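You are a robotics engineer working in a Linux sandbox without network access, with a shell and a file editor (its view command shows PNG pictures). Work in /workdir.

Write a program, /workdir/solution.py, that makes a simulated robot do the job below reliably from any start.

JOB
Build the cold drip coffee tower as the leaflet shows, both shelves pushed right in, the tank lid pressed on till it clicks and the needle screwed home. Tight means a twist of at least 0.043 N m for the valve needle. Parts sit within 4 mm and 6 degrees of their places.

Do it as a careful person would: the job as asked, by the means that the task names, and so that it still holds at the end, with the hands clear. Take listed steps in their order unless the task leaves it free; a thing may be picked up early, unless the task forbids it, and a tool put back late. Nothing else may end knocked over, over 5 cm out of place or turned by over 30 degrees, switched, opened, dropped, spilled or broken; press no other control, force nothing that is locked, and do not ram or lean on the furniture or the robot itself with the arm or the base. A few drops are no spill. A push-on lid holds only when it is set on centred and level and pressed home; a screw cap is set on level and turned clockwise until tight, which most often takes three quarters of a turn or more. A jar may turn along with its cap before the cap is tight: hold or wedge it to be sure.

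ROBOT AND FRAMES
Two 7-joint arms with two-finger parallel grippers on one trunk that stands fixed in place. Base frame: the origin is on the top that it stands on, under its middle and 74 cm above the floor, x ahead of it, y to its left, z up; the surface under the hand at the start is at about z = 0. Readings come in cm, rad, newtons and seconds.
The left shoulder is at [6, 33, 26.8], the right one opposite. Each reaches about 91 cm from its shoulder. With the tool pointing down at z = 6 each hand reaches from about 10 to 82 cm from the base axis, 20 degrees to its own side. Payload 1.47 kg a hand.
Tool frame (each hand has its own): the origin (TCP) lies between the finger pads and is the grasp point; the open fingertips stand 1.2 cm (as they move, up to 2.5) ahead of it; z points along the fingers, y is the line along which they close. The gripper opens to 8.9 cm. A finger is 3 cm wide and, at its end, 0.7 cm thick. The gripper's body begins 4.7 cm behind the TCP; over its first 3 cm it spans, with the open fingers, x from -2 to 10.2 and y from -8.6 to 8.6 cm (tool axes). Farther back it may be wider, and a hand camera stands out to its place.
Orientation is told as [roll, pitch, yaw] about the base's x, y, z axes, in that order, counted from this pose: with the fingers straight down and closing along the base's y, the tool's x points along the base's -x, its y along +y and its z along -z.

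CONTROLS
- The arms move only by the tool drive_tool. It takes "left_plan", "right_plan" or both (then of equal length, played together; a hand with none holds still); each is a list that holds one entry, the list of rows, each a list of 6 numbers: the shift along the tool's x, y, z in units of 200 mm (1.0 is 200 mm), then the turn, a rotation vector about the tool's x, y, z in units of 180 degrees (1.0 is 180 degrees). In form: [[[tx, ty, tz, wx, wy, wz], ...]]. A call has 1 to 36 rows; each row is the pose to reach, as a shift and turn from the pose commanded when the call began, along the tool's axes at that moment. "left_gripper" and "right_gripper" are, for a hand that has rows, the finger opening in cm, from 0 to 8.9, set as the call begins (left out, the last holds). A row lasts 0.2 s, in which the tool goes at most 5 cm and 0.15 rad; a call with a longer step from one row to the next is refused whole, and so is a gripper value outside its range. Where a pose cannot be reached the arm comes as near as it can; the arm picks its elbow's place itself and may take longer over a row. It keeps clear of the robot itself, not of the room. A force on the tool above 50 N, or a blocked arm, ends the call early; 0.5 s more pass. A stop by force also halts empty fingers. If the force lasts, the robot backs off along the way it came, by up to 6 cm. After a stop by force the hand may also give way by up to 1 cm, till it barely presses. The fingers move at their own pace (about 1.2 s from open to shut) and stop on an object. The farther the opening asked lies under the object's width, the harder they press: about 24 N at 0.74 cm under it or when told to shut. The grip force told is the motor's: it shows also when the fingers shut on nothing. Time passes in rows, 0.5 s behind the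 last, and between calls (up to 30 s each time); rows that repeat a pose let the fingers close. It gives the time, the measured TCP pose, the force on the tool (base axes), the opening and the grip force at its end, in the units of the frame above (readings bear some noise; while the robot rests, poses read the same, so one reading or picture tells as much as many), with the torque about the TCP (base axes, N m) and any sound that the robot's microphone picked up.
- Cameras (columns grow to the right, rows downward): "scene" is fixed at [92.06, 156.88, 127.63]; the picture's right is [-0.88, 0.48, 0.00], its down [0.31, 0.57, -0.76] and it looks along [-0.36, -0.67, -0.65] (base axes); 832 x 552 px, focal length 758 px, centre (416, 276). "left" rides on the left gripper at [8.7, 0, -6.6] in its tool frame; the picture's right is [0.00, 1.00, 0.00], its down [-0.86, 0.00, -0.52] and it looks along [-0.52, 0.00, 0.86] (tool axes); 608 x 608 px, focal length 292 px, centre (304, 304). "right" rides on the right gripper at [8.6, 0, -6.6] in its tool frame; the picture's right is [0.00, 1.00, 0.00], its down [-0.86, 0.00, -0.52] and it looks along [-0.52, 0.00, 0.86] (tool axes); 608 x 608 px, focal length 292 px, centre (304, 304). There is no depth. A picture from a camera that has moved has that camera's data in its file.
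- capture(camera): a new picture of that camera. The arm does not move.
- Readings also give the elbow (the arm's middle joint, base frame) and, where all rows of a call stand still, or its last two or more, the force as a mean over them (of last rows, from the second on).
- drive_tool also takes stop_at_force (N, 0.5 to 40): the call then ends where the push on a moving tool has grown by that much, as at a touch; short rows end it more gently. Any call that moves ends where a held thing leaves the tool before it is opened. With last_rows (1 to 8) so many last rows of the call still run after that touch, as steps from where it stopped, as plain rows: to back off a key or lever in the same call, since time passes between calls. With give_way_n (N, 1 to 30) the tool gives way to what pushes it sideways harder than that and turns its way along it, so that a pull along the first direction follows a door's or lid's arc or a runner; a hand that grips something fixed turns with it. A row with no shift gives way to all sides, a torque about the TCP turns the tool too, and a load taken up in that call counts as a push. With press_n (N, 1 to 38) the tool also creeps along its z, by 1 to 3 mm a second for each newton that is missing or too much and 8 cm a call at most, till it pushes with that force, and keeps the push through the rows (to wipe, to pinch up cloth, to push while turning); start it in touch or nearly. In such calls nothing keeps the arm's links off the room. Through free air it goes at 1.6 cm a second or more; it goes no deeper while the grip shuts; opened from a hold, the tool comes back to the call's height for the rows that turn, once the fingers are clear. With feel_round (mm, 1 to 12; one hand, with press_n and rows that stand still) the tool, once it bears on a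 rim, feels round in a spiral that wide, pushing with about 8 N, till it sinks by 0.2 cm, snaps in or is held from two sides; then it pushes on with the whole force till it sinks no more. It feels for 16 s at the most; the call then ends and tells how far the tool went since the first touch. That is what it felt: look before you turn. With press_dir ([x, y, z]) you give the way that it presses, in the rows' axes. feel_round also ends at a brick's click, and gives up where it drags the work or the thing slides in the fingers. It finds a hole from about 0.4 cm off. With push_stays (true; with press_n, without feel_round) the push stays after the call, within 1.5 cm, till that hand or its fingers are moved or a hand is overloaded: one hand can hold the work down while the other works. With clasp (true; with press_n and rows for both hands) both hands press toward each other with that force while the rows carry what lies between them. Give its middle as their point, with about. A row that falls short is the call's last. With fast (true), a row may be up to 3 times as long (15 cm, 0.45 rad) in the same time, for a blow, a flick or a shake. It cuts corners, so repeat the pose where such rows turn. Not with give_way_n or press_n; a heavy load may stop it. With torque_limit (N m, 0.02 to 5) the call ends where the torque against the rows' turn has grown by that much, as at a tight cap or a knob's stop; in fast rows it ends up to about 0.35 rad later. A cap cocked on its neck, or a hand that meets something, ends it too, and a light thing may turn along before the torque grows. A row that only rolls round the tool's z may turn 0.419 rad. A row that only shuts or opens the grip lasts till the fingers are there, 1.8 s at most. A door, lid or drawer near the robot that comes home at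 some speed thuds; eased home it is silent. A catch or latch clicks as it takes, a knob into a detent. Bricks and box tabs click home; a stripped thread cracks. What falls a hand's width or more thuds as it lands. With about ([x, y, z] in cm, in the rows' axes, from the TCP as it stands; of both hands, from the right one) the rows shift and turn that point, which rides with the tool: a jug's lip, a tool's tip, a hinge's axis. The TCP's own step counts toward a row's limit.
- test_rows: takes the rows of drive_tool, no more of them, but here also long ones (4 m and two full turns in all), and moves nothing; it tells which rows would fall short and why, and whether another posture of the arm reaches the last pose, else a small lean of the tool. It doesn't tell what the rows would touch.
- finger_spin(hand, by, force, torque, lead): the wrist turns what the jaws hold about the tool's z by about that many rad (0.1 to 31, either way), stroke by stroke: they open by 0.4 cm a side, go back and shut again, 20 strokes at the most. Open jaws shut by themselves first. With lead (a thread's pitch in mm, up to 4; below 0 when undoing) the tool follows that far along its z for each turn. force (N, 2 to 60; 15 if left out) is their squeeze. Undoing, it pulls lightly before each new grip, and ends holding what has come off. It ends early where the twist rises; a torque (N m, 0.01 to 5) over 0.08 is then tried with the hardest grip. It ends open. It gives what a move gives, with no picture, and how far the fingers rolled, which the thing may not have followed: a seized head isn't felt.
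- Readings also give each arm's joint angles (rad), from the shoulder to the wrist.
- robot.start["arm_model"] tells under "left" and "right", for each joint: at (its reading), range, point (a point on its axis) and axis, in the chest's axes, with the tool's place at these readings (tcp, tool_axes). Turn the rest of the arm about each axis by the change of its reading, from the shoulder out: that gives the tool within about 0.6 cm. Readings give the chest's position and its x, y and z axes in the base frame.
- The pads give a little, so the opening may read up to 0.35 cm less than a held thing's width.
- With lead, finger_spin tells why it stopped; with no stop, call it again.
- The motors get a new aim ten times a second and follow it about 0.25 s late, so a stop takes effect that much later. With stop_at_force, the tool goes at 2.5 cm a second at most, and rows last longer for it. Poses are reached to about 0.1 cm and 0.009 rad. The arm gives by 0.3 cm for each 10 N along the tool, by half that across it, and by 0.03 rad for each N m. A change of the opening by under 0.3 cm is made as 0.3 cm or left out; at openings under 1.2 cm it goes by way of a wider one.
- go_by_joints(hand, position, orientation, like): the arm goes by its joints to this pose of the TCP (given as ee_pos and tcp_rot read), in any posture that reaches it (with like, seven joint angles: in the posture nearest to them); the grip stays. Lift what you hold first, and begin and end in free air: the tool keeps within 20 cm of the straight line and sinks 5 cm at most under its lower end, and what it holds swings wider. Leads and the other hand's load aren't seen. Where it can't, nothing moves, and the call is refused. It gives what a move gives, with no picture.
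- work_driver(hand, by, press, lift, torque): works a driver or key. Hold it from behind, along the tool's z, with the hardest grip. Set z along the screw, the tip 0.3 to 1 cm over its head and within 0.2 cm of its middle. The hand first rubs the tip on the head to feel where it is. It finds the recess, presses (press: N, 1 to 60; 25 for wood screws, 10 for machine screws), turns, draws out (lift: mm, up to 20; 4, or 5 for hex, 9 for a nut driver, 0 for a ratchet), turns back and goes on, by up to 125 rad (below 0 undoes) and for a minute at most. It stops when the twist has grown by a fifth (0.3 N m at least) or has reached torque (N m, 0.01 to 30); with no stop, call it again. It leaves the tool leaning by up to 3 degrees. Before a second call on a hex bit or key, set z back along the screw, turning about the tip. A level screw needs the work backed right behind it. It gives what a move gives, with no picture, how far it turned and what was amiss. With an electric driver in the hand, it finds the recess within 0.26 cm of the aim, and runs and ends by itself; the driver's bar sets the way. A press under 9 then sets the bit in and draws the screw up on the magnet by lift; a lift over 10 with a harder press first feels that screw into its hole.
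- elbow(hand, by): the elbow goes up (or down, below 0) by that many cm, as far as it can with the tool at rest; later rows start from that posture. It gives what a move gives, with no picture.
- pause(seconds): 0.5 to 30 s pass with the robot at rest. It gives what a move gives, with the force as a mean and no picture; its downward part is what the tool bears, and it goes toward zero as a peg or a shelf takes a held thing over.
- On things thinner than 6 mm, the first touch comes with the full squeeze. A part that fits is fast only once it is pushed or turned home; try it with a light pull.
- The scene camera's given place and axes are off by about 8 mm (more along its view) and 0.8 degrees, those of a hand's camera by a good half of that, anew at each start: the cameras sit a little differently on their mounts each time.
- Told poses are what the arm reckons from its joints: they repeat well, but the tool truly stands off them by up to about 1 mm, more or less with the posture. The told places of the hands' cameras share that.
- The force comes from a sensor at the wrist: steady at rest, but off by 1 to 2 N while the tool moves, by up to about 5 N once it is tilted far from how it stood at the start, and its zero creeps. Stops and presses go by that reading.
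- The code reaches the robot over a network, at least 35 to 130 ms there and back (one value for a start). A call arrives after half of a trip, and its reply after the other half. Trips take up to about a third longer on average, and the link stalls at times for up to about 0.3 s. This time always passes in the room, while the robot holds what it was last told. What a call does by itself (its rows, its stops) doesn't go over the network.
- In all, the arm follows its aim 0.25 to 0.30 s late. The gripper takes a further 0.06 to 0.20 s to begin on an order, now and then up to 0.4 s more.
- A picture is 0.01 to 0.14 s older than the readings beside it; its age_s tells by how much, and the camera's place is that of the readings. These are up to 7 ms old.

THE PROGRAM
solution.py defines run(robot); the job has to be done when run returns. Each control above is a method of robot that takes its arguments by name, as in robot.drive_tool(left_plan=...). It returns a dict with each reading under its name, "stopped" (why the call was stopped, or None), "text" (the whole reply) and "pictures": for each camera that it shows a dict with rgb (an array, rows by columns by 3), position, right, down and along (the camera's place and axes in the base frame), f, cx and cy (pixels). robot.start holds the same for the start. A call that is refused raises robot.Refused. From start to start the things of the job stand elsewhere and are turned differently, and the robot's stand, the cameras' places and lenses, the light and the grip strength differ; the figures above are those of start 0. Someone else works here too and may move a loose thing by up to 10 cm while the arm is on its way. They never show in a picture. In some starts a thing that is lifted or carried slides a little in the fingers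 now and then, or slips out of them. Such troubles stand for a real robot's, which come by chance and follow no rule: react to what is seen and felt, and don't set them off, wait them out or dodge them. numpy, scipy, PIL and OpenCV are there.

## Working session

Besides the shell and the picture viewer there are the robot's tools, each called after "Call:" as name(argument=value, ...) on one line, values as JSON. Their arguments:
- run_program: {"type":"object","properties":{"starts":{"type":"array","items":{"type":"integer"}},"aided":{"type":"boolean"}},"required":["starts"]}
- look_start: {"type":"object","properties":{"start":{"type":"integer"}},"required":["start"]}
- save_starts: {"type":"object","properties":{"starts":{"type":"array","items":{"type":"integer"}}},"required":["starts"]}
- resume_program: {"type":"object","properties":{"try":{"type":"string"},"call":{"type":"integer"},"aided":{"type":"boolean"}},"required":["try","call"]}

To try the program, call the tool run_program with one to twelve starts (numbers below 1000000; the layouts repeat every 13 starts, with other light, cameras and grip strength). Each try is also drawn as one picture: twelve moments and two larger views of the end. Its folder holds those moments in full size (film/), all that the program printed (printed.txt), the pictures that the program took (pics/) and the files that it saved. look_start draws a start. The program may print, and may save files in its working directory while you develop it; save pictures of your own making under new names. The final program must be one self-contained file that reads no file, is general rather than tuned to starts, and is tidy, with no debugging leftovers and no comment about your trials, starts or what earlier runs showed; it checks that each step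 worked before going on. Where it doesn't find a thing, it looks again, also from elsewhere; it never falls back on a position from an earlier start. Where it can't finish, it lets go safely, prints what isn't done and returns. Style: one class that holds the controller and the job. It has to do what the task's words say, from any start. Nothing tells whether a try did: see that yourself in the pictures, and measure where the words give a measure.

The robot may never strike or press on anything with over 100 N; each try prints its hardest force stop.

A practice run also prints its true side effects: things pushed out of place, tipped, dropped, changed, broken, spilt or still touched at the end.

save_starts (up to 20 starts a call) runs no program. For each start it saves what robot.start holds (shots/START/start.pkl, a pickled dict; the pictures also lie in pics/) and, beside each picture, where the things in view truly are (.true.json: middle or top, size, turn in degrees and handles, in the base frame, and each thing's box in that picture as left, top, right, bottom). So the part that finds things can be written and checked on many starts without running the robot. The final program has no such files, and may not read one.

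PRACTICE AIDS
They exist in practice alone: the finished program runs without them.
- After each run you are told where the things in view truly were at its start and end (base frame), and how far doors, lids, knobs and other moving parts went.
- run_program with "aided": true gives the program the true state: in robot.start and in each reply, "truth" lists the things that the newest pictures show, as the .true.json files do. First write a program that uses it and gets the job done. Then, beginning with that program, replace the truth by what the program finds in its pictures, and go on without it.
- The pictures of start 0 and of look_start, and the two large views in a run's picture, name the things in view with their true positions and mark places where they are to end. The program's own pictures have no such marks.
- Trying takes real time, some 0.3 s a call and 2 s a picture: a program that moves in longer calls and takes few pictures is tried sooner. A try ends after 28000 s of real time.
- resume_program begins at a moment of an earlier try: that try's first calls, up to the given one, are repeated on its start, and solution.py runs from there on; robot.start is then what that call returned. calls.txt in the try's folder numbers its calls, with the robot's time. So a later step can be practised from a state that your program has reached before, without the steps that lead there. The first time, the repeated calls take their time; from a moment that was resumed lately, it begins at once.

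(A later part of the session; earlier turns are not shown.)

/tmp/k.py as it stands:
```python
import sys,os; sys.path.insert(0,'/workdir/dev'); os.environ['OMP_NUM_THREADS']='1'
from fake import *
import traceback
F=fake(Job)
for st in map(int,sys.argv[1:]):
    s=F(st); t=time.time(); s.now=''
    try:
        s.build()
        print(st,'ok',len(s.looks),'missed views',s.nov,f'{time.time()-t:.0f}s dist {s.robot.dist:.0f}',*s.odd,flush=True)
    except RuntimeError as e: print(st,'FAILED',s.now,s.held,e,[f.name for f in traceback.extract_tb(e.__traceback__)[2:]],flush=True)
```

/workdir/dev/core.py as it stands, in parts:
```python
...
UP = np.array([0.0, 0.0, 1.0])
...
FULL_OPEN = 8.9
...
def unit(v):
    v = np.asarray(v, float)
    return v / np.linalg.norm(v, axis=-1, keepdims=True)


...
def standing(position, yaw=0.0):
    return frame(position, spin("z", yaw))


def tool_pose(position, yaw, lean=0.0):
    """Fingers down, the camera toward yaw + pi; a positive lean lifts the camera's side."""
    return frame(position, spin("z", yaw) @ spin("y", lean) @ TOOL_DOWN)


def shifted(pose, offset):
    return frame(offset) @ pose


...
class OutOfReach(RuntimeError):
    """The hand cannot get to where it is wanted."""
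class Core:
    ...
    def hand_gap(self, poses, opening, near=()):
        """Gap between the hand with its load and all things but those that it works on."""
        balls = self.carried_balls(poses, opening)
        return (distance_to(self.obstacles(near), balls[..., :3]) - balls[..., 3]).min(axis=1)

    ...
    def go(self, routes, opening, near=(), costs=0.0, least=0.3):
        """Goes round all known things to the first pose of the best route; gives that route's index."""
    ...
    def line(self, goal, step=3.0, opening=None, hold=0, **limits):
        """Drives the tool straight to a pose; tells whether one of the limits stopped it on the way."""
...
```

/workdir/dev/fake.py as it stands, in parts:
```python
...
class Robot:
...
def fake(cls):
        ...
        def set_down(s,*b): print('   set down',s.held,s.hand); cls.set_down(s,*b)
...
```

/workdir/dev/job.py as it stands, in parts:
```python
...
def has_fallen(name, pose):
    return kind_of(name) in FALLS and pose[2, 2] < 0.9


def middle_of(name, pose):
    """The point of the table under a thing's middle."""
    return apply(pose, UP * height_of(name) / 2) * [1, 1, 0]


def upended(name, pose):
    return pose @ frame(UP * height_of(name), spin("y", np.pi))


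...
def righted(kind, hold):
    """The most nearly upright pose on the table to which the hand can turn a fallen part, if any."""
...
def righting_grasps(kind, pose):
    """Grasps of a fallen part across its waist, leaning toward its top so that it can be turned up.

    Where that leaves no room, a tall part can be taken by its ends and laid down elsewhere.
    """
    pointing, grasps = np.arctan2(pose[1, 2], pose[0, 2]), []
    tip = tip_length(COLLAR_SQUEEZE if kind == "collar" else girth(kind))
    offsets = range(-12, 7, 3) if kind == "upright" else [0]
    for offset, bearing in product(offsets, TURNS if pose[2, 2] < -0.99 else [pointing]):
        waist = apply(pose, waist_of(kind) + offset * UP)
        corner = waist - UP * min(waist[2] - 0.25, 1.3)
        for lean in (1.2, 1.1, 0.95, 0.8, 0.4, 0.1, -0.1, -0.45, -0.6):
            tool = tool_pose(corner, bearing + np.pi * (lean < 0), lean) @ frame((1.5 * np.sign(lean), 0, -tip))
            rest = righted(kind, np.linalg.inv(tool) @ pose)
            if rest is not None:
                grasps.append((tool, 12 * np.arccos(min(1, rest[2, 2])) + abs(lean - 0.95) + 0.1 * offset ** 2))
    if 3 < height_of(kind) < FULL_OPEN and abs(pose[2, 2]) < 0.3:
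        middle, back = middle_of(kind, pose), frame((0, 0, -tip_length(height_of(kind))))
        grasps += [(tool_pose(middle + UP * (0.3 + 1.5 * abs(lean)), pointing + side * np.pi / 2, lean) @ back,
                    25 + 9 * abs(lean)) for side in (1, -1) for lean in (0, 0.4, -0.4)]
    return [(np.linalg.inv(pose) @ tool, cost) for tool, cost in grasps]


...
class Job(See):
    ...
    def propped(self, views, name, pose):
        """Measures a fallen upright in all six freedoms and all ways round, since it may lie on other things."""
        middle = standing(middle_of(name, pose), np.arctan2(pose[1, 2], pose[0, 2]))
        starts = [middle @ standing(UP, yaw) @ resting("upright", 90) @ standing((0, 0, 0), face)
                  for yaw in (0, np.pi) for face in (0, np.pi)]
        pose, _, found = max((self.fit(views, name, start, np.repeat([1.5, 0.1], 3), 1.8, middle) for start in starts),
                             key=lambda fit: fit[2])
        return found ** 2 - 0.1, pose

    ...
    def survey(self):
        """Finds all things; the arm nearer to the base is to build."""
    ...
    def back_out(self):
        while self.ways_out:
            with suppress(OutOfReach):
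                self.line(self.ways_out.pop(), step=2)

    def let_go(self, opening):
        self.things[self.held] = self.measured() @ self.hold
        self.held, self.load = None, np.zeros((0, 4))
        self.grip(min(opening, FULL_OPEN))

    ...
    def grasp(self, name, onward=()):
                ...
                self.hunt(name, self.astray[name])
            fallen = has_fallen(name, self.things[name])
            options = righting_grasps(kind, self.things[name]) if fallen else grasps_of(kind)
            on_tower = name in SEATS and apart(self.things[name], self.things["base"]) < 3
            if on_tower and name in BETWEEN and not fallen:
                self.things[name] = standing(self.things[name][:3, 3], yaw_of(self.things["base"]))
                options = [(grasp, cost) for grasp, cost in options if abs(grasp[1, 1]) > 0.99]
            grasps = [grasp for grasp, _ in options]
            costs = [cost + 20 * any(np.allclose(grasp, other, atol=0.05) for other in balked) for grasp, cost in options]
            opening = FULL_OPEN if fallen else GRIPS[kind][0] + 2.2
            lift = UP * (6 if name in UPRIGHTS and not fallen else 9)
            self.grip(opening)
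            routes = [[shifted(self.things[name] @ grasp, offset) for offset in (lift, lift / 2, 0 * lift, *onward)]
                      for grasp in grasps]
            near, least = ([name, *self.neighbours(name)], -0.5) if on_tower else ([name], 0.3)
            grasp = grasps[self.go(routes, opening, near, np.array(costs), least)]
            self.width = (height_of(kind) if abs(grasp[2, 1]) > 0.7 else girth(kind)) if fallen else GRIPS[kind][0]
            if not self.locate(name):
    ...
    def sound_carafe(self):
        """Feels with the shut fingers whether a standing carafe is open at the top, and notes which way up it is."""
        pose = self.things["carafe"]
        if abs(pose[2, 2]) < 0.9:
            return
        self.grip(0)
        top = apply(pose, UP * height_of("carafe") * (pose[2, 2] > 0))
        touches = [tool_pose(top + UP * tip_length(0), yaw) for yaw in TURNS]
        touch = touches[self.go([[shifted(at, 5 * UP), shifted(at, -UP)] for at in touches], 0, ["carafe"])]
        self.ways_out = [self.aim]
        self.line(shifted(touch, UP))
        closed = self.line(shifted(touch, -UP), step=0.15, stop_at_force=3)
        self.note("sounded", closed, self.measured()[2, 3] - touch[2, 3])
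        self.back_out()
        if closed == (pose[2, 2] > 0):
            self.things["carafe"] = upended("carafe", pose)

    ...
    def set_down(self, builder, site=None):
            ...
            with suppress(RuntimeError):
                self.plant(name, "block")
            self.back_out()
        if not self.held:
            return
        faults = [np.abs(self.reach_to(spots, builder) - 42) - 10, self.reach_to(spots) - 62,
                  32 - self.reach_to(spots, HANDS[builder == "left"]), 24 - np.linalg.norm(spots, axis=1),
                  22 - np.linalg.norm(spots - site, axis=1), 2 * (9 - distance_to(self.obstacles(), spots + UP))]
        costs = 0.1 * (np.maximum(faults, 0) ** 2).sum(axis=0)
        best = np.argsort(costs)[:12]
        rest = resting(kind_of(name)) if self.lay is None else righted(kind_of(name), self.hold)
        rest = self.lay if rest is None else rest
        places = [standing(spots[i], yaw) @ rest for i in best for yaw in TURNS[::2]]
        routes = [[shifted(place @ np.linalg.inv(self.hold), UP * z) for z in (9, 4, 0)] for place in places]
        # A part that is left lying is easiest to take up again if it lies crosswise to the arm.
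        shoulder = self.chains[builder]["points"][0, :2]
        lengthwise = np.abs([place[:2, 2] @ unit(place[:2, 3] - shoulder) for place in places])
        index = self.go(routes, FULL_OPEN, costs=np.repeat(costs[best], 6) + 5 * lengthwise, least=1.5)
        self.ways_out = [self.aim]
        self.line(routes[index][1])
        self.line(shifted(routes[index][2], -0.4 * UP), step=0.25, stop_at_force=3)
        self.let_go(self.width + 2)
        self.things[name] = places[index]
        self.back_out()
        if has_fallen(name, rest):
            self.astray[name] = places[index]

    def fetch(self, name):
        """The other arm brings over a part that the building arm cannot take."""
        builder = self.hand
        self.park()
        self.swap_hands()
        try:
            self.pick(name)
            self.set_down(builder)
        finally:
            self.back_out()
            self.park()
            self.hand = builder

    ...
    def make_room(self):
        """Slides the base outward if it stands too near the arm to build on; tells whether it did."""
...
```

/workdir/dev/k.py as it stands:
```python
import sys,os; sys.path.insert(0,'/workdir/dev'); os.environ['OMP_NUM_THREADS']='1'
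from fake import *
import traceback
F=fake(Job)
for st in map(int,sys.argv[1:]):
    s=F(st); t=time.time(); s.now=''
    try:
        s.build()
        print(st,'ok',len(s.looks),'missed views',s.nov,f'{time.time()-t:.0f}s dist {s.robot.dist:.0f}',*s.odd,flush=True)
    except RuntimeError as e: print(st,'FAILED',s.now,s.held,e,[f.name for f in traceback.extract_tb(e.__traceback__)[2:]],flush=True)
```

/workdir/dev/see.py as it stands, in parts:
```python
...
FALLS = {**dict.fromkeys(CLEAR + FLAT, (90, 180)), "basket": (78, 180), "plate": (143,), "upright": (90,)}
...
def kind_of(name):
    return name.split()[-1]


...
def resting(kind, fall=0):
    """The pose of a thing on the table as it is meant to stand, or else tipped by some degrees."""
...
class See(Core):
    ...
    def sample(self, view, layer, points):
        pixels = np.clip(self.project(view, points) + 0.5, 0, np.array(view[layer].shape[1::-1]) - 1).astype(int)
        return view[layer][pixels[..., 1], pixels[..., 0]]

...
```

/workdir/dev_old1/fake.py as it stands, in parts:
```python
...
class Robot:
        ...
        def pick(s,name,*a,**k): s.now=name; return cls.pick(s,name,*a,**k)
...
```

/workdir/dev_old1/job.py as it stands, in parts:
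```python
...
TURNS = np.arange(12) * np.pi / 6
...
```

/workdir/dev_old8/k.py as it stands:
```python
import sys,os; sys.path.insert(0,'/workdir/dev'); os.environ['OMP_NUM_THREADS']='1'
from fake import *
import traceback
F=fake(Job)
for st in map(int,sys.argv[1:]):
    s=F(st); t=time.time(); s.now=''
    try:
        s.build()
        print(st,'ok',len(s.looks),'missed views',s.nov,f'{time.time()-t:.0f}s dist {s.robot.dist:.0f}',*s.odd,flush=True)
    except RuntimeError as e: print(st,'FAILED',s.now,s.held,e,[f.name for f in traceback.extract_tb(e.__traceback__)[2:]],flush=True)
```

```bash
cd /workdir; cp -r dev dev_old9; python3 - <<'E'
import re
p='/workdir/dev/job.py'; s=open(p).read()
old=s[s.index("        # A part that is left lying is easiest"):s.index("        self.ways_out = [self.aim]\n        self.line(routes[index][1])")]
new='''        costs = np.repeat(costs[best], 6)
        if has_fallen(name, rest):
            # To be turned up next, it has to lie crosswise to the arm, with room for the hand beyond its top.
            shoulder = self.chains[builder]["points"][0, :2]
            tools = [tool_pose(middle_of(name, place) + 2 * UP, pointing_of(place), 0.95) for place in places]
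            costs += 5 * np.abs([place[:2, 2] @ unit(place[:2, 3] - shoulder) for place in places])
            costs += 4 * np.maximum(0, 2 - self.hand_gap(np.array(tools), FULL_OPEN))
        index = self.go(routes, FULL_OPEN, costs=costs, least=1.5)
'''
s=s.replace(old,new)
s=s.replace('''def upended(name, pose):''','''def pointing_of(pose):
    """The bearing of a lying thing's top."""
    return np.arctan2(pose[1, 2], pose[0, 2])


def upended(name, pose):''')
s=s.replace("pointing, grasps = np.arctan2(pose[1, 2], pose[0, 2]), []","pointing, grasps = pointing_of(pose), []")
s=s.replace("standing(middle_of(name, pose), np.arctan2(pose[1, 2], pose[0, 2]))","standing(middle_of(name, pose), pointing_of(pose))")
s=s.replace('''            costs = [cost + 20 * any(np.allclose(grasp, other, atol=0.05) for other in balked) for grasp, cost in options]
''','''            costs = [cost + 20 * any(np.allclose(grasp, bad, atol=0.05) for bad in balked) for grasp, cost in options]
''')
open(p,'w').write(s)
E
grep -n '\\$' dev/see.py dev/job.py dev/core.py; sed -n 140,330p dev/see.py
```

```text
dev/see.py:327:        rays = points[:, None] + np.minimum(depths, np.linalg.norm(eye - points, axis=1)[:, None])[..., None] \
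dev/see.py:405:                scores += clear[:, range(len(runs)), np.rint(8 * runs / np.pi + 4).astype(int) % 8].sum(axis=1) \
    return UP * np.mean(SHAPES[kind][1][0][2:4])


def resting(kind, fall=0):
    """The pose of a thing on the table as it is meant to stand, or else tipped by some degrees."""
    if not fall:
        return AT_REST.get(kind, np.eye(4))
    turn = spin("y", np.radians(fall))
    corners = [(side * slab[4], 0, z) for slab in SHAPES[kind][1] for side in (1, -1) for z in slab[2:4]]
    return frame((-turn[0, 2] * height_of(kind) / 2, 0, -min(corners @ turn[2])), turn)


@lru_cache(None)
def probes(kind, fall=0):
    """Points where a resting shape shows its colours, those colours, and points just clear of it."""
    colour, slabs, holes = SHAPES[kind]
    rest = resting(kind, fall)
    if kind == "basket":
        colour, slabs, holes = ("white", slabs, holes) if fall else (colour, [disc(1.8, 3.7, 4)], [])
    elif kind in (*FLAT, "plate", "needle"):
        slabs = slabs[:-1] if kind == "needle" else slabs[:1]
    pick, inside, colours = np.random.default_rng(0).choice, [], []
    for slab in slabs:
        size, height = max(slab[4:6]), slab[3] - slab[2]
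        points, normals = outline(slab, size / 5)
        margin = 3.3 if kind == "leaflet" else min(0.15 * size, 0.8, *slab[4:6])
        inset = size if slab == SOCKET or size < 0.3 else margin
        within = np.vstack([points - inset * normals + z * UP
                            for z in np.linspace(slab[3] - 0.1, slab[2] + 0.1, int(height / 1.2) + 1)])
        within = within[(distance_to(solids(holes), within) > 0) | (kind in CLEAR)]
        inside += list(pick(within, 48 // len(slabs)))
        colours += [LABELS["gold" if slab == SOCKET else colour]] * (48 // len(slabs))
    level = apply(rest, waist_of(kind))[2]
    grid = np.mgrid[-20:20:0.3, -20:20:0.3, level:level + 1].reshape(3, -1).T
    around = grid[np.abs(distance_to(solids(SHAPES[kind][1], rest), grid) - min(0.6 + 0.65 * level, 3)) < 0.2]
    if kind == "leaflet":
        around = apply(rest, points + 3.2 * normals)
    return apply(rest, inside), np.array(colours), pick(around, 32)


def tint_of(rgb):
    logs = np.log(cv2.GaussianBlur(rgb.astype(np.float32), (0, 0), 1.0) + 8)
    return np.dstack([logs.mean(axis=2), logs[..., 0] - logs[..., 1], logs[..., 2] - logs[..., 1]])


def label_colours(rgb, table):
    """Names the colour of each pixel, given about how the table top shows in this camera."""
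    tint = tint_of(rgb)
    coarse = tint[::4, ::4]
    grey = np.all(np.abs(coarse - table) < (0.35, 0.018, 0.018), axis=2)
    tint -= np.median(coarse[grey], axis=0) if grey.sum() > 2000 else table
    grey = np.all(np.abs(coarse) < [0.45, 0.025, 0.025], axis=2).astype(np.float32)
    light = cv2.GaussianBlur(grey * coarse[..., 0], (0, 0), 8) / (cv2.GaussianBlur(grey, (0, 0), 8) + 0.05)
    tint[..., 0] -= cv2.resize(light, tint.shape[1::-1])
    costs = [cv2.transform(((tint - c[:3]) / c[3:]) ** 2, np.full((1, 3), 0.5)) + np.log(c[3:].prod())
             for c in np.array(list(COLOURS.values()), np.float32)]
    nearest = np.argmin(costs + [np.full(tint.shape[:2], 2.0, np.float32)], axis=0)
    nearest[(rgb.max(axis=2) > 246) & (rgb.min(axis=2) > 180)] = LABELS["white"]
    return np.array(list(LABELS.values()), np.uint8)[nearest]


def label_print(rgb):
    """Labels as paper the wide patches that are dense with fine dark marks."""
    light = np.log(cv2.GaussianBlur(rgb.astype(np.float32), (0, 0), 0.7).mean(axis=2) + 8)
    ink = cv2.morphologyEx(light, cv2.MORPH_BLACKHAT, np.ones((7, 7))) > 0.15
    dense = (cv2.GaussianBlur(ink.astype(np.float32), (0, 0), 6) > 0.035).astype(np.uint8)
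    patch = cv2.getStructuringElement(cv2.MORPH_ELLIPSE, (41, 41))
    return LABELS["paper"] * cv2.morphologyEx(dense, cv2.MORPH_OPEN, patch)


def edge_maps(image):
    """For eight directions, how clearly an edge lies across them at or next to each pixel, however faint it is."""
    detail = image - cv2.GaussianBlur(image, (0, 0), 3)
    slopes = np.stack([cv2.Sobel(detail, -1, 1, 0), cv2.Sobel(detail, -1, 0, 1)], axis=-1) / 8
    across = np.dstack([((slopes @ heading(k * np.pi / 8)[:2]) ** 2).sum(axis=2) for k in range(8)])
    return cv2.dilate((across / ((slopes ** 2).sum(axis=(2, 3))[..., None] + 0.3)) ** 3, np.ones((3, 3)))


def find_edges(image, pixels, normals, reach):
    """The distance to the clearest edge across each pixel, and that edge's contrast."""
    steps = np.arange(-reach - 1, reach + 1.01, 0.25)
    profile = 0
    for aside in (-1, 0, 1):
        spots = (pixels + aside * normals[:, ::-1] * [-1, 1])[:, None] + steps[:, None] * normals[:, None]
        profile = profile + cv2.remap(image, spots.astype(np.float32), None, cv2.INTER_CUBIC) / 3
    contrast = np.linalg.norm(profile[:, 4:] - profile[:, :-4], axis=2)
    before, here, after = contrast[:, :-2], contrast[:, 1:-1], contrast[:, 2:]
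    merit = (here >= after) * (here > before) * np.sqrt(here) * np.exp(-(steps[3:-3] / reach) ** 2 / 2)
    best = np.arange(len(pixels)), merit.argmax(axis=1)
    before, here, after, found = before[best], here[best], after[best], merit[best] > 0
    between = 0.125 * (before - after) / np.minimum(before - 2 * here + after, -1e-6)
    return (steps[3:-3][best[1]] + between) * found, here * found


class See(Core):
    def __init__(self, robot):
        super().__init__(robot)
        self.mounts = {"left": CAMERA, "right": CAMERA, "scene": np.eye(4)}
        self.table_tints = {}

    def solids_of(self, name, pose):
        return solids(SHAPES[kind_of(name)][1], pose)

    # ---- seeing ----

    def look(self, camera=None):
        """A labelled picture from the working hand's camera, or from the one named."""
        camera = camera or self.hand
        picture = self.call("capture", camera=camera)["pictures"][camera]
        rgb = np.ascontiguousarray(picture["rgb"])
        lab = cv2.cvtColor(rgb.astype(np.float32) / 255, cv2.COLOR_RGB2Lab)
        axes = Rotation.from_matrix(np.c_[picture["right"], picture["down"], picture["along"]]).as_matrix()
        tool = self.measured(camera) if camera in HANDS else frame(picture["position"], axes)
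        view = dict(hand=camera, tool=tool, f=picture["f"], centre=np.array([picture["cx"], picture["cy"]]) - 0.5,
                    lab=cv2.GaussianBlur(lab, (0, 0), 0.7), rgb=rgb, print=label_print(rgb))
        view["sight"] = self.sight_of(view)
        if camera not in self.table_tints:
            self.table_tints[camera] = self.table_tint(view)
        view["labels"] = label_colours(rgb, self.table_tints[camera])
        view["labels"][view["sight"] < np.inf] = view["print"][view["sight"] < np.inf] = LABELS["hidden"]
        return view

    def table_tint(self, view):
        """The commonest colour between the arms' feet and the hands' first places, which is the table top's."""
        corners = [chain["points"][0] for chain in self.chains.values()]
        corners += [self.robot.start[f"{hand}_ee_pos"] for hand in HANDS]
        spots = self.rng.dirichlet(np.full(4, 0.6), 1500) @ corners * [1, 1, 0]
        spots = spots[self.sample(view, "sight", spots) == np.inf]
        tints = self.sample({**view, "tint": tint_of(view["rgb"])}, "tint", spots)
        alike = np.all(np.abs(tints[:, None] - tints) < (0.2, 0.012, 0.012), axis=2)
        return np.median(tints[alike[alike.sum(axis=1).argmax()]], axis=0)

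    def sight_of(self, view):
        """How far the camera sees at each pixel before the robot is in the way."""
        camera, sight = self.camera(view), np.full(view["lab"].shape[:2], np.inf, np.float32)
        covers, body = [], [MAST]
        for hand in HANDS:
            arm = self.arm_balls(self.reading("joint angles", hand), hand)[1][0]
            balls = hand_balls(self.reading("opening", hand))
            balls[:, :3] = apply(self.measured(hand), balls[:, :3])
            if hand == view["hand"]:
                covers = [(0.0, balls[first + np.array(part)]) for first in (0, 13)
                          for part in (range(9), (5, 8, 9), (9, 10), (10, 11))]
                sight[int(view["centre"][1] + 0.78 * view["f"]):] = 0
            body += [arm[:12]] if hand == view["hand"] else [arm, balls]
        covers += [(np.linalg.norm(ball[:3] - camera[:3, 3]), ball[None]) for ball in np.vstack(body)]
        round_ball, drawn = unit(np.random.default_rng(0).normal(size=(150, 3))), sight.copy()
        for distance, balls in sorted(covers, key=lambda cover: -cover[0]):
            points = (balls[:, None, :3] + balls[:, None, 3:] * round_ball).reshape(-1, 3)
            points = points[(points - camera[:3, 3]) @ camera[:3, 2] > 1]
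            if len(points):
                cv2.fillConvexPoly(drawn, cv2.convexHull(self.project(view, points).astype(np.int32)), distance)
        sight[:3] = sight[-3:] = sight[:, :3] = sight[:, -3:] = 0
        return np.minimum(sight, drawn)

    def camera(self, view):
        return view["tool"] @ self.mounts[view["hand"]]

    def project(self, view, points, camera=None):
        camera = self.camera(view) if camera is None else camera
        local = (points - camera[:3, 3]) @ camera[:3, :3]
        return local[..., :2] / np.maximum(local[..., 2:], 0.01) * view["f"] + view["centre"]

    def sample(self, view, layer, points):
        pixels = np.clip(self.project(view, points) + 0.5, 0, np.array(view[layer].shape[1::-1]) - 1).astype(int)
        return view[layer][pixels[..., 1], pixels[..., 0]]

    def blanked(self, view, names):
        """The view with the colours of some known things taken out."""
        labels, camera = view["labels"].copy(), self.camera(view)
        for name in names:
            for slab in SHAPES[kind_of(name)][1]:
                points = apply(self.things[name], np.vstack([outline(slab, 0.1)[0] + z * UP for z in slab[2:4]]))
                points = points[(points - camera[:3, 3]) @ camera[:3, 2] > 1]
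                if len(points):
                    hull = cv2.convexHull(self.project(view, points).astype(np.int32))
                    cv2.fillConvexPoly(labels, hull, LABELS["hidden"])
        return {**view, "labels": labels}

    def visible_edges(self, view, name, pose):
        """Those edges of a thing, in its own frame, that nothing hides from the camera."""
        eye = self.camera(view)[:3, 3]
        edges = edges_from(kind_of(name), apply(np.linalg.inv(pose), eye))
        points = apply(pose, edges[:, :3])
        in_sight = self.sample(view, "sight", points) > np.linalg.norm(points - eye, axis=1)
        edges, points = edges[in_sight], points[in_sight]
        depths = np.r_[0.2, 0.4, np.arange(0.8, 32, 0.8)]
        rays = points[:, None] + np.minimum(depths, np.linalg.norm(eye - points, axis=1)[:, None])[..., None] \
            * unit(eye - points)[:, None]
        things = {other: at for other, at in self.things.items() if other not in CLEAR and apart(at, pose) < 35}
        if self.held:
```

```bash
cd /workdir; cat > dev/lay.py <<'E'
"""Offline: how many picks does a lying part need until it stands?"""
import sys,os; sys.path.insert(0,sys.argv[1]); os.environ['OMP_NUM_THREADS']='1'
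from fake import *
import io,contextlib
F=fake(Job)
class L(F):
    def is_gripping(s,name): return True
    def locate(s,name,least=0): return True
def one(st):
    out=[]
    with contextlib.redirect_stdout(io.StringIO()):
        s=L(st); s.now=''; s.survey()
        for _ in range(3):
            if not s.make_room(): break
        base=copy.deepcopy((s.things,s.robot.q,s.robot.T,s.aims,s.state)); rng=np.random.default_rng(st)
        for name in ('carafe','glass','tank','basket'):
            s.things,s.robot.q,s.robot.T,s.aims,s.state=copy.deepcopy(base); s.held=None; s.load=np.zeros((0,4)); s.ways_out=[]
            at=s.things[name][:3,3].copy(); pose=standing((0,0,0),rng.uniform(0,6.28))@resting(name,FALLS[name][0]); pose=shifted(pose,at-middle_of(name,pose))
            n=0
            try:
                while has_fallen(name,pose) and n<6:
                    s.things[name]=pose; s.astray={}; n+=1
                    s.pick(name); s.set_down(s.hand); pose=s.things[name]
                    if has_fallen(name,pose):
                        m=middle_of(name,pose); pose=standing((0,0,0),np.arctan2(pose[1,2],pose[0,2]))@resting(name,FALLS[name][0]); pose=shifted(pose,m-middle_of(name,pose))
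                out.append(f'{name}:{n}'+'!'*bool(has_fallen(name,pose)))
            except RuntimeError as e: out.append(f'{name}:{n}E({str(e)[:12]},{bool(s.held)})')
    return st,out
if __name__=='__main__':
    from multiprocessing import Pool
    for r in Pool(os.cpu_count()).imap(one,range(13)): print(r[0],*r[1],flush=True)
E
nproc; (time timeout 560 python3 dev/lay.py /workdir/dev) 2>&1 | tail -20
```

```text
2
0 carafe:1 glass:1 tank:2 basket:1
1 carafe:1 glass:1 tank:1 basket:1
2 carafe:1 glass:1 tank:1 basket:1
3 carafe:1 glass:1 tank:1 basket:2
4 carafe:1 glass:1 tank:1 basket:1
5 carafe:1 glass:1 tank:1 basket:1
6 carafe:1E(no free post,True) glass:1 tank:1 basket:1
7 carafe:1 glass:1 tank:1 basket:1
8 carafe:1 glass:1 tank:1 basket:1
9 carafe:1 glass:2 tank:1 basket:1
10 carafe:1 glass:1 tank:1 basket:1
11 carafe:1 glass:1 tank:1 basket:1
12 carafe:1 glass:1 tank:1 basket:1

real	1m10.998s
user	2m16.480s
sys	0m1.163s
```

```bash
cd /workdir; sed -n 330,471p dev/see.py; cat > /tmp/lay6.py <<'E'
import sys; sys.argv=['x','/workdir/dev']; sys.path.insert(0,'/workdir/dev')
from lay import *
st=6
s=L(st); s.now=''; s.survey()
for _ in range(3):
    if not s.make_room(): break
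base=copy.deepcopy((s.things,s.robot.q,s.robot.T,s.aims,s.state)); rng=np.random.default_rng(st)
name='carafe'
for k in range(6):
    s.things,s.robot.q,s.robot.T,s.aims,s.state=copy.deepcopy(base); s.held=None; s.load=np.zeros((0,4)); s.ways_out=[]
    at=s.things[name][:3,3].copy(); pose=standing((0,0,0),rng.uniform(0,6.28))@resting(name,FALLS[name][0]); pose=shifted(pose,at-middle_of(name,pose))
    s.things[name]=pose; s.astray={}
    try: s.pick(name)
    except RuntimeError as e: print('pick',e); continue
    print('hold',s.hold[:3,:3].round(2).tolist())
    for j in range(3):
        try: s.set_down(s.hand); print('ok',s.things[name][:3,3],s.things[name][2,2]); break
        except RuntimeError as e: print(e)
E
python3 /tmp/lay6.py 2>&1 | cut -c1-220
```

```text
        if self.held:
            things[self.held] = view["tool"] @ self.hold
        screens = [s for other, at in {**things, name: pose}.items() for s in self.solids_of(other, at)]
        return edges[np.all(distance_to(screens, rays) > -0.03, axis=1)]

    def fit(self, views, name, pose, slack, reach=0.5, pivot=None, mount_slack=np.zeros(6)):
        """Moves a pose, and if asked the camera's mount, till the thing's edges lie on those seen.

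        Gives the pose, the mount and the share of the edges that were found.
        """
        pivot = standing(pose[:3, 3], yaw_of(pose)) if pivot is None else pivot
        slack, change = np.r_[slack, mount_slack], np.zeros(12)
        free = np.flatnonzero(slack)

        def moved(change):
            return pivot @ nudge(change[:6]) @ np.linalg.inv(pivot) @ pose

        def pixels(view, points, change):
            return self.project(view, apply(moved(change), points), self.camera(view) @ nudge(change[6:]))

        for stage, share in enumerate((1, 0.7, 0.5, 0.35, 0.2, 0.1, 0, 0)):
            if stage % 3 == 0:
                visible = [(view, self.visible_edges(view, name, moved(change))) for view in views]
                visible = [(view, edges) for view, edges in visible if len(edges) > 8]
            if not visible:
                return pose, self.mounts[self.hand], 0.0
            rows = []
            for view, edges in visible:
                at = pixels(view, edges[:, :3], change)
                normals = unit(pixels(view, edges[:, :3] + 0.01 * edges[:, 3:], change) - at)[:, ::-1] * [-1, 1]
                distance = np.linalg.norm(apply(moved(change), edges[:, :3]) - self.camera(view)[:3, 3], axis=1)
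                width = 1.5 + share * reach * view["f"] / np.median(distance)
                offsets, contrast = find_edges(view["lab"], at, normals, width)
                slopes = [((pixels(view, edges[:, :3], change + tiny) - at) * normals).sum(axis=1) / 1e-4
                          for tiny in 1e-4 * np.eye(12)[free]]
                rows.append(np.c_[offsets, contrast, np.full(len(at), width), np.transpose(slopes)])
            rows = np.vstack(rows)
            (offsets, contrast, width), slopes, step = rows[:, :3].T, rows[:, 3:], np.zeros(len(free))
            for _ in range(6):
                miss = offsets - slopes @ step
                weights = contrast ** 2 / (contrast ** 2 + 2) / (1 + (3 * miss / width) ** 2) ** 1.5 / width ** 2
                step = np.linalg.solve(slopes.T @ (slopes * weights[:, None]) + np.diag(slack[free] ** -2.0),
                                       slopes.T @ (weights * offsets) - change[free] / slack[free] ** 2)
            change[free] += step
        found = np.sum((np.abs(miss) < 0.9) & (contrast > 1.2)) / max(len(miss), 45)
        return moved(change), self.mounts[self.hand] @ nudge(change[6:]), found

    def colour_match(self, views, kind, places, fall=0):
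        """How well a thing resting at each place (x, y, yaw) suits the colours in each view."""
        inside, colours, around = probes(kind, fall)
        local = np.vstack([inside, around])
        flat = (places[:, :2] @ [1, 1j])[:, None] + np.exp(1j * places[:, 2:]) * (local @ [1, 1j, 0])
        points = np.dstack([flat.real, flat.imag, np.broadcast_to(local[:, 2], flat.shape)])
        own, matches = colours[0], []
        for view in views:
            on, off = np.split(self.sample(view, layer_of(kind), points), [len(inside)], axis=1)
            hits = (on == colours) + 0.6 * np.isin(on, [LABELS[colour] for colour in ALIKE.get((kind, bool(fall)), ())])
            filled = hits.sum(axis=1) / (0.7 * (on != LABELS["hidden"]).sum(axis=1) + 0.3 * len(inside))
            if kind == "leaflet":
                # Its print shows from the front only.
                fronts = unit(np.c_[np.sin(places[:, 2]), -np.cos(places[:, 2]), np.full(len(places), 0.59)])
                filled *= (fronts * unit(self.camera(view)[:3, 3] - points.mean(axis=1))).sum(axis=1) > 0.4
            matches.append(filled * ((off == LABELS["table"]).mean(axis=1) + 2 * (off != own).mean(axis=1)) / 3)
        return np.array(matches)

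    def sweep(self, views, name, spot, fall):
        """The few places (x, y, yaw) round a spot where a fallen part's edges lie best on those seen."""
        shifts, finds = np.mgrid[-3:3.1:0.2, -3:3.1:0.2, 0:1].reshape(3, -1).T, []
        for yaw in np.radians(np.arange(0, 360, 10)) if fall % 180 else [0]:
            pose, scores = standing((*spot, 0), yaw) @ resting(kind_of(name), fall), np.zeros(len(shifts))
            for view in views:
                edges = self.visible_edges(view, name, pose)
                points, onward = apply(pose, edges[:, :3]), apply(pose, edges[:, :3] + 0.01 * edges[:, 3:])
                runs = np.angle((self.project(view, onward) - self.project(view, points)) @ [1, 1j])
                clear = self.sample(view, "edges", points + shifts[:, None])
                scores += clear[:, range(len(runs)), np.rint(8 * runs / np.pi + 4).astype(int) % 8].sum(axis=1) \
                    / max(len(runs), 45)
            finds.append((scores.max(), np.r_[spot + shifts[scores.argmax(), :2], yaw]))
        return [place for _, place in sorted(finds, key=lambda find: -find[0])[:4]]

    def search(self, views, name, near=None, fall=0):
        """The merit and the pose of the likeliest place for a thing on the table."""
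        kind = kind_of(name)
        (inside, colours, _), rest = probes(kind, fall), resting(kind, fall)
        turned = kind not in FALLS or kind == "upright" or fall % 180 > 0
        others = [s for s in self.obstacles([name]) if s[2] - s[14] < 0.5 and not (fall and kind == "upright")]

        def allowed(places):
            centres = np.c_[places[:, :2], np.ones(len(places))]
            within = np.linalg.norm(centres[:, :2] - ((30, 0) if near is None else near[:2]), axis=1)
            vacant = distance_to(others, centres) > (1 if turned else 2.2)
            return places[(within < (95 if near is None else 13)) & vacant]

        places, seed = [np.zeros((0, 3))], colours.min()
        for view in views:
            pixels = np.argwhere(view[layer_of(kind)] == seed)[:, ::-1]
            if len(pixels):
                count, camera = (12000 if turned else 2500) * (1 if near is None else 2), self.camera(view)
                rays = np.c_[(self.rng.choice(pixels, count) - view["centre"]) / view["f"], np.ones(count)]
                rays, probe = rays @ camera[:3, :3].T, self.rng.choice(inside[colours == seed], count)
                hits = camera[:3, 3] + rays * ((probe[:, 2] - camera[2, 3]) / np.minimum(rays[:, 2], -0.01))[:, None]
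                yaws = self.rng.uniform(-np.pi, np.pi, count) * turned
                flat = hits @ [1, 1j, 0] - np.exp(1j * yaws) * (probe @ [1, 1j, 0])
                seeds = allowed(np.c_[flat.real, flat.imag, yaws])
                places.append(seeds[np.argsort(-self.colour_match([view], kind, seeds, fall)[0])[:400]])
        places = np.vstack(places)
        if not len(places):
            return 0.0, None
        for spread, keep in ((1.0, 24), (0.5, 12), (0.25, 8), (0.12, 5), (0, 3)):
            ranked, places = places[np.argsort(-(self.colour_match(views, kind, places, fall) ** 2).sum(axis=0))], []
            while len(ranked) and len(places) < keep:
                places.append(ranked[0])
                ranked = ranked[(np.linalg.norm(ranked[:, :2] - ranked[0, :2], axis=1) > 3)
                                | (np.cos(ranked[:, 2] - ranked[0, 2]) < 0.8)]
            if spread:
                jitter = self.rng.normal(size=(80, 1, 3)) * spread * [1, 1, 0.12 * turned]
                jitter[0] = 0
                places = allowed((np.reshape(places, (-1, 3)) + jitter).reshape(-1, 3))
        best, reach = (0.0, None), 2.5 if kind == "leaflet" else 1.0 if fall else 0.6
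        if fall and kind == "basket":
            # Bare steel mirrors the table, so that only its faint outline tells just where it lies.
            spots = [place[:2] for i, place in enumerate(places)
                     if all(np.linalg.norm((place - other)[:2]) > 2 for other in places[:i])]
            edged = [{**view, "edges": edge_maps(view["lab"])} for view in views]
            places, reach = [place for spot in spots for place in self.sweep(edged, name, spot, fall)], 0.25
        elif turned and kind in FALLS:
            # Colours tell little about which way a fallen part points.
            first, *further = places
            places = [place + (0, 0, yaw) for yaw in (np.pi, 0) for place in further]
            places += [first + (0, 0, yaw) for yaw in TURNS]
        for place in places:
            pose, matches = standing((*place[:2], 0), place[2]), self.colour_match(views, kind, place[None], fall)[:, 0]
            shown = [np.mean(self.sample(view, "sight", apply(pose, inside)) == np.inf) > 0.7 for view in views]
            chosen = [i for i in np.argsort(-matches)[:3] if shown[i] or matches[i] == matches.max()]
            fitted, _, found = self.fit([views[i] for i in chosen], name, pose @ rest,
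                                        ON_TABLE * [1, 1, 1, 1, 1, 2 * turned], reach, pose)
            pose = fitted @ np.linalg.inv(rest)
            matches = self.colour_match(views, kind, np.array([[*pose[:2, 3], yaw_of(pose)]]), fall)
            merit = found * matches[chosen].mean()
            if merit > best[0]:
                best = merit, fitted
        return best
   drag [ 22.2 -23.7] [ 28.2 -14.7] 29.0
   grasp base [-0.72  4.3   3.89] -0.3
   grasp carafe [-1.27  0.    3.18] 0.9
hold [[0.43, -0.0, 0.9], [-0.0, -1.0, -0.0], [0.9, 0.0, -0.43]]
   set down carafe right
   FAIL carafe carafe handgap [8.88 4.88 2.01] r24z12:10000.7(0) r24z7:10000.7(0) r24z3:10000.9(0)
no free posture reaches there
   set down carafe right
   FAIL carafe carafe handgap [8.88 4.88 2.01] r24z12:10000.8(0) r24z7:10001.1(0) r24z3:235.9(0)
no free posture reaches there
   set down carafe right
   FAIL carafe carafe handgap [8.88 4.88 2.01] r24z12:10000.7(0) r24z7:10001.0(0) r24z3:10000.9(0)
no free posture reaches there
   grasp carafe [-0.97 -0.    2.32] -1.0
hold [[-0.1, 0.0, -1.0], [0.0, 1.0, 0.0], [1.0, -0.0, -0.1]]
   set down carafe right
ok [ 36.99 -38.81   2.87] 0.08715574274765803
   grasp carafe [-0.97  0.    2.32] -1.0
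hold [[-0.1, 0.0, -1.0], [0.0, 1.0, 0.0], [1.0, 0.0, -0.1]]
   set down carafe right
ok [ 36.99 -38.81   2.87] 0.08715574274765803
   grasp carafe [-0.97  0.    2.32] -1.0
hold [[-0.1, 0.0, -1.0], [-0.0, 1.0, -0.0], [1.0, 0.0, -0.1]]
   set down carafe right
ok [ 36.99 -38.81   2.87] 0.08715574274765803
   grasp carafe [-1.26  0.    4.08] -0.7
hold [[-0.72, -0.0, -0.7], [-0.0, 1.0, -0.0], [0.7, 0.0, -0.72]]
   set down carafe right
ok [ 38.7 -35.7   0. ] 0.9999999999999999
   grasp carafe [-1.27  0.    3.18] 0.9
hold [[0.43, 0.0, 0.9], [0.0, -1.0, -0.0], [0.9, 0.0, -0.43]]
   set down carafe right
   FAIL carafe carafe handgap [8.88 4.88 2.01] r24z12:10000.7(0) r24z7:10001.1(0) r24z3:284.0(0)
no free posture reaches there
   set down carafe right
   FAIL carafe carafe handgap [8.88 4.88 2.01] r24z12:10000.7(0) r24z7:10001.2(0) r24z3:10001.1(0)
no free posture reaches there
   set down carafe right
   FAIL carafe carafe handgap [8.88 4.88 2.01] r24z12:10000.9(0) r24z7:10001.2(0) r24z3:224.4(0)
no free posture reaches there
```

```bash
cd /workdir; python3 - <<'E'
p='/workdir/dev/job.py'; s=open(p).read()
old=s[s.index("        costs = 0.1 * (np.maximum(faults, 0) ** 2).sum(axis=0)"):s.index("    def fetch(self, name):")]
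new='''        costs = 0.1 * (np.maximum(faults, 0) ** 2).sum(axis=0)
        ranked = np.argsort(costs)
        rests = [resting(kind_of(name))] if self.lay is None else [righted(kind_of(name), self.hold), self.lay]
        for rest, chosen in product([rest for rest in rests if rest is not None], (ranked[:12], ranked[12:48:3])):
            with suppress(OutOfReach):
                return self.rest_on(spots[chosen], costs[chosen], rest, builder)
        raise OutOfReach("there is no place to put it down")

    def rest_on(self, spots, costs, rest, builder):
        """Lets the held part go on the best of some spots, standing or lying as `rest` tells."""
        name, costs = self.held, np.repeat(costs, 6)
        places = [standing(spot, yaw) @ rest for spot in spots for yaw in TURNS[::2]]
        routes = [[shifted(place @ np.linalg.inv(self.hold), UP * z) for z in (9, 4, 0)] for place in places]
        if has_fallen(name, rest):
            # To be turned up next, it has to lie crosswise to the arm, with room for the hand beyond its top.
            shoulder = self.chains[builder]["points"][0, :2]
            tools = [tool_pose(middle_of(name, place) + 2 * UP, pointing_of(place), 0.95) for place in places]
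            costs += 5 * np.abs([place[:2, 2] @ unit(place[:2, 3] - shoulder) for place in places])
            costs += 4 * np.maximum(0, 2 - self.hand_gap(np.array(tools), FULL_OPEN))
        index = self.go(routes, FULL_OPEN, costs=costs, least=1.5)
        self.ways_out = [self.aim]
        self.line(routes[index][1])
        self.line(shifted(routes[index][2], -0.4 * UP), step=0.25, stop_at_force=3)
        self.let_go(self.width + 2)
        self.things[name] = places[index]
        self.back_out()
        if has_fallen(name, rest):
            self.astray[name] = places[index]

'''
s=s.replace(old,new)
open(p,'w').write(s)
p='/workdir/dev/see.py'; s=open(p).read()
s=s.replace('''        depths = np.r_[0.2, 0.4, np.arange(0.8, 32, 0.8)]
        rays = points[:, None] + np.minimum(depths, np.linalg.norm(eye - points, axis=1)[:, None])[..., None] \\
            * unit(eye - points)[:, None]
''','''        depths = np.minimum(np.r_[0.2, 0.4, np.arange(0.8, 32, 0.8)], np.linalg.norm(eye - points, axis=1)[:, None])
        rays = points[:, None] + depths[..., None] * unit(eye - points)[:, None]
''')
s=s.replace('''                clear = self.sample(view, "edges", points + shifts[:, None])
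                scores += clear[:, range(len(runs)), np.rint(8 * runs / np.pi + 4).astype(int) % 8].sum(axis=1) \\
                    / max(len(runs), 45)
''','''                across = np.rint(8 * runs / np.pi + 4).astype(int) % 8
                clear = self.sample(view, "edges", points + shifts[:, None])[:, range(len(runs)), across]
                scores += clear.sum(axis=1) / max(len(runs), 45)
''')
open(p,'w').write(s)
E
grep -n '\\$' dev/see.py dev/job.py; python3 /tmp/lay6.py 2>&1 | cut -c1-160 | grep -v hold; (time timeout 500 python3 dev/lay.py /workdir/dev) 2>&1 | tail -20
```

```text
   drag [ 22.2 -23.7] [ 28.2 -14.7] 29.0
   grasp base [-0.72  4.3   3.89] -0.3
   grasp carafe [-1.27  0.    3.18] 0.9
   set down carafe right
   FAIL carafe carafe handgap [8.88 4.88 2.01] r24z12:10000.7(0) r24z7:10000.7(0) r24z3:10000.9(0)
ok [  3.7 -56.7   0. ] 1.0
   grasp carafe [-0.97 -0.    2.32] -1.0
   set down carafe right
ok [ 36.99 -38.81   2.87] 0.08715574274765803
   grasp carafe [-0.97  0.    2.32] -1.0
   set down carafe right
ok [ 36.99 -38.81   2.87] 0.08715574274765803
   grasp carafe [-0.97  0.    2.32] -1.0
   set down carafe right
ok [ 36.99 -38.81   2.87] 0.08715574274765803
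   grasp carafe [-1.26  0.    4.08] -0.7
   set down carafe right
ok [ 38.7 -35.7   0. ] 0.9999999999999999
   grasp carafe [-1.27  0.    3.18] 0.9
   set down carafe right
   FAIL carafe carafe handgap [8.88 4.88 2.01] r24z12:10000.6(0) r24z7:10001.2(0) r24z3:10001.0(0)
ok [  3.7 -56.7   0. ] 1.0
0 carafe:1 glass:1 tank:2 basket:1
1 carafe:1 glass:1 tank:1 basket:1
2 carafe:1 glass:1 tank:1 basket:1
3 carafe:1 glass:1 tank:1 basket:2
4 carafe:1 glass:1 tank:1 basket:1
5 carafe:1 glass:1 tank:1 basket:1
6 carafe:1 glass:1 tank:1 basket:1
7 carafe:1 glass:1 tank:1 basket:1
8 carafe:1 glass:1 tank:1 basket:1
9 carafe:1 glass:2 tank:1 basket:1
10 carafe:1 glass:1 tank:1 basket:1
11 carafe:1 glass:1 tank:1 basket:1
12 carafe:1 glass:1 tank:1 basket:1

real	1m4.045s
user	2m3.624s
sys	0m1.141s
```

```bash
cd /workdir; grep -n "def rest_on\|def pointing_of\|def set_down" dev/job.py; cat solution.py; ls runs | tail -4; (time python3 dev/k.py 2) 2>&1 | tail -6
```

```text
70:def pointing_of(pose):
557:    def set_down(self, builder, site=None):
578:    def rest_on(self, spots, costs, rest, builder):
import sys
sys.path.insert(0,'/workdir/dev')
from dbg import *
CASES={'073_start145':('first upright',132),'073_start146':('needle',520),'073_start149':('carafe',115)}
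def run(robot):
    s=Dbg(robot); aims=dict(s.aims)
    run,(name,call)=min(CASES.items(),key=lambda c:abs(float(open(f'/workdir/runs/{c[0]}/calls.txt').read().split('\n')[c[1][1]-1].split()[1])-s.state['time']))
    s.restore(run,name); s.aims=aims; s.ncall=call; s.say(run,name)
    last=s.things.pop(name); s.astray[name]=shifted(last,(s.measured()-last)[:3,3]*[1,1,0])
    s.attempt(s.assemble,name); s.ts(kind_of(name))
    if name=='carafe': s.attempt(s.assemble,'ring')
073_start156
074_start145
075_start149
076_start146
   grasp basket [0.   0.55 3.64] -0.25
2 ok 77 missed views 0 26s dist 96

real	0m26.241s
user	0m25.958s
sys	0m0.244s
```

Call:
resume_program(try="073_start149", call=115, aided=true)

```text
start 149: the program ran to its end; ended at 384 s after 120 calls; force stops 0; side effects: none; picture: runs/077_start149/film.png
truly, at the start (base frame, cm): slate base middle [22.2, -23.7, 1.3], turned -84.0 degrees; slotted upright middle [28.3, 10.7, 12.8], turned -61.0 degrees; slotted shelf middle [4.4, -18.2, 0.5], turned -86.0 degrees; slotted upright middle [31.0, 5.9, 12.8], turned -61.0 degrees; slotted shelf middle [11.3, 19.2, 0.5], turned -149.0 degrees; coffee carafe middle [4.1, -58.2, 3.6], turned 19.0 degrees; funnel ring middle [38.8, -24.6, 0.9], turned 72.0 degrees; rubber collar middle [18.8, -39.2, 0.9], turned 96.0 degrees; brew glass middle [33.8, -58.9, 3.1], turned 10.0 degrees; coffee basket middle [37.0, -44.0, 2.0], turned 46.0 degrees; shower plate middle [0.0, -46.4, 1.2], turned -73.0 degrees; drip nozzle middle [16.5, -48.1, 1.2], turned 74.0 degrees; water tank middle [21.5, -63.1, 3.6], turned 31.0 degrees; tank lid middle [18.7, -73.5, 0.8], turned 151.0 degrees; valve needle middle [16.1, 4.0, 0.8], turned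 -83.0 degrees; parts block middle [31.0, 5.9, 2.3], turned -61.0 degrees
truly, at the end (base frame, cm): slate base middle [28.2, -14.8, 1.3], turned -84.0 degrees; slotted upright middle [28.3, 10.7, 12.8], turned -61.0 degrees; slotted shelf middle [4.4, -18.2, 0.5], turned -86.0 degrees; slotted upright middle [31.0, 5.9, 12.8], turned -61.0 degrees; slotted shelf middle [11.3, 19.2, 0.5], turned -149.0 degrees; coffee carafe middle [28.2, -14.8, 4.4], turned 110.0 degrees; funnel ring middle [28.2, -14.7, 8.2], turned 78.0 degrees; rubber collar middle [18.8, -39.2, 0.9], turned 96.0 degrees; brew glass middle [33.8, -58.9, 3.1], turned 10.0 degrees; coffee basket middle [37.0, -44.0, 2.0], turned 46.0 degrees; shower plate middle [0.0, -46.4, 1.2], turned -73.0 degrees; drip nozzle middle [16.5, -48.1, 1.2], turned 74.0 degrees; water tank middle [21.5, -63.1, 3.6], turned 31.0 degrees; tank lid middle [18.7, -73.5, 0.8], turned 151.0 degrees; valve needle middle [16.1, 4.0, 0.8], turned -83.0 degrees; parts block middle [31.0, 5.9, 2.3], turned -61.0 degrees
#115 073_start149 carafe
#212 DONE cpu 16 MB 311
#235 DONE cpu 2 MB 311
```

```bash
cd /workdir; cut -c1-170 runs/077_start149/log.txt | head -70; python3 dev/build.py && cp solution.py dev/built_078.py; python3 -m pyflakes solution.py 2>&1 | head; grep -n "note\|open(" solution.py | head
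```

```text
#115 073_start149 carafe
#115 SAVED carafe 189.20
#119 recognise carafe 0.31 0.47 0.26
#124 recognise carafe 0.23 0.44 0.16
#129 recognise carafe 0.38 0.49 0.30
#134 recognise carafe 0.25 0.44 0.22
#134 hunted carafe [0.53 -62.41 2.88 y-135.2 t90.0]
#134    TRUE carafe [-2.1, -65.0] z[-1.0, 6.8] y-45.0 t90
#142 refit carafe 0.61 [-0.03 -0.13  0.  ] [0.50 -62.54 2.88 y-135.4 t90.0]
#145 grip carafe 5.75 26.7 [-0.   -0.01 -0.  ]
#157 recognise carafe 0.22 0.52 0.18
#162 recognise carafe 0.17 0.48 0.17
#162 hunted carafe [14.22 -56.62 2.88 y-178.9 t90.0]
#162    TRUE carafe [10.5, -56.2] z[-0.7, 6.5] y-89.0 t90
#165 refit carafe 0.51 [0.03 0.38 0.  ] [14.25 -56.23 2.88 y-179.1 t90.0]
#168 grip carafe 5.75 27.9 [ 0.01  0.01 -0.01]
#187 sounded False -1.00
#191 refit carafe 0.95 [0.07 0.14 0.  ] [35.19 -35.62 0.00 y-120.1 t0.0]
#194 refit carafe 0.80 [ 0.01 -0.01  0.  ] [35.20 -35.63 0.00 y-120.1 t0.0]
#195 grip carafe 5.75 27.0 [-0.01 -0.03  0.05]
#201    TRUE carafe [24.6, -9.9] z[5.6, 12.8] y110.0 t0
#201 hold carafe 0.71 [-0.03  0.02 -0.  ] [-0.08 -0.   -0.  ]
#201 hold carafe 0.71 [ 0.03  0.03 -0.03] [ 0.04 -0.45  0.  ]
#201 hold carafe 0.73 [ 0.02  0.02 -0.02] [-0.04 -0.36 -0.  ]
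#201 hold carafe 0.31 [0.1  0.   1.67] [-0.2  -1.54 -0.  ]
#201    belief [24.51 -9.90 5.59 y-53.7 t0.3]
#201 refit base 0.91 [ 0.03 -0.01  0.  ] [28.15 -14.77 0.00 y96.4 t0.0]
#208 lowered (0, 0) -0.02 [0.2 0.5 0.3]
#212 refit carafe 0.79 [-0.   -0.04  0.02] [28.15 -14.81 0.84 y-53.7 t0.0]
#212    TRUE carafe [28.2, -14.8] z[0.8, 8.0] y110.0 t0
#212 DONE cpu 16 MB 311
#212    TRUE carafe [28.2, -14.8] z[0.8, 8.0] y110.0 t0
#212 SAVED ring 351.90
#215 refit ring 0.77 [ 0.05 -0.09  0.  ] [38.71 -24.68 0.00 y0.0 t0.0]
#218 refit ring 0.59 [ 0.04 -0.04  0.  ] [38.75 -24.72 0.00 y0.0 t0.0]
#218 flipped 0.38
#219 grip ring 5.73 28.0 [-0.04  0.02 -0.  ]
#224    TRUE ring [24.6, -9.9] z[11.1, 12.8] y78.0 t0
#224 hold ring 0.59 [-0.01  0.03 -0.  ] [-0.05 -0.02  0.  ]
#224 hold ring 0.60 [-0.01  0.02  0.01] [ 0.02 -0.83  0.  ]
#224 hold ring 0.61 [-0.06  0.    0.07] [-0.04 -1.31 -0.  ]
#224    belief [24.53 -9.97 11.05 y6.5 t0.2]
#224 refit carafe 0.76 [-0.01  0.03  0.  ] [28.14 -14.79 0.84 y-53.7 t0.0]
#231 lowered (0, 0) 0.09 [0.3 0.  0.3]
#235 refit ring 0.59 [0.06 0.   0.16] [28.20 -14.79 7.40 y6.4 t0.0]
#235    TRUE ring [28.2, -14.7] z[7.3, 9.0] y78.0 t0
#235 DONE cpu 2 MB 311
1871 lines; longest 120
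python3.13: No module named pyflakes
1362:        """Feels with the shut fingers whether a standing carafe is open at the top, and notes which way up it is."""
```

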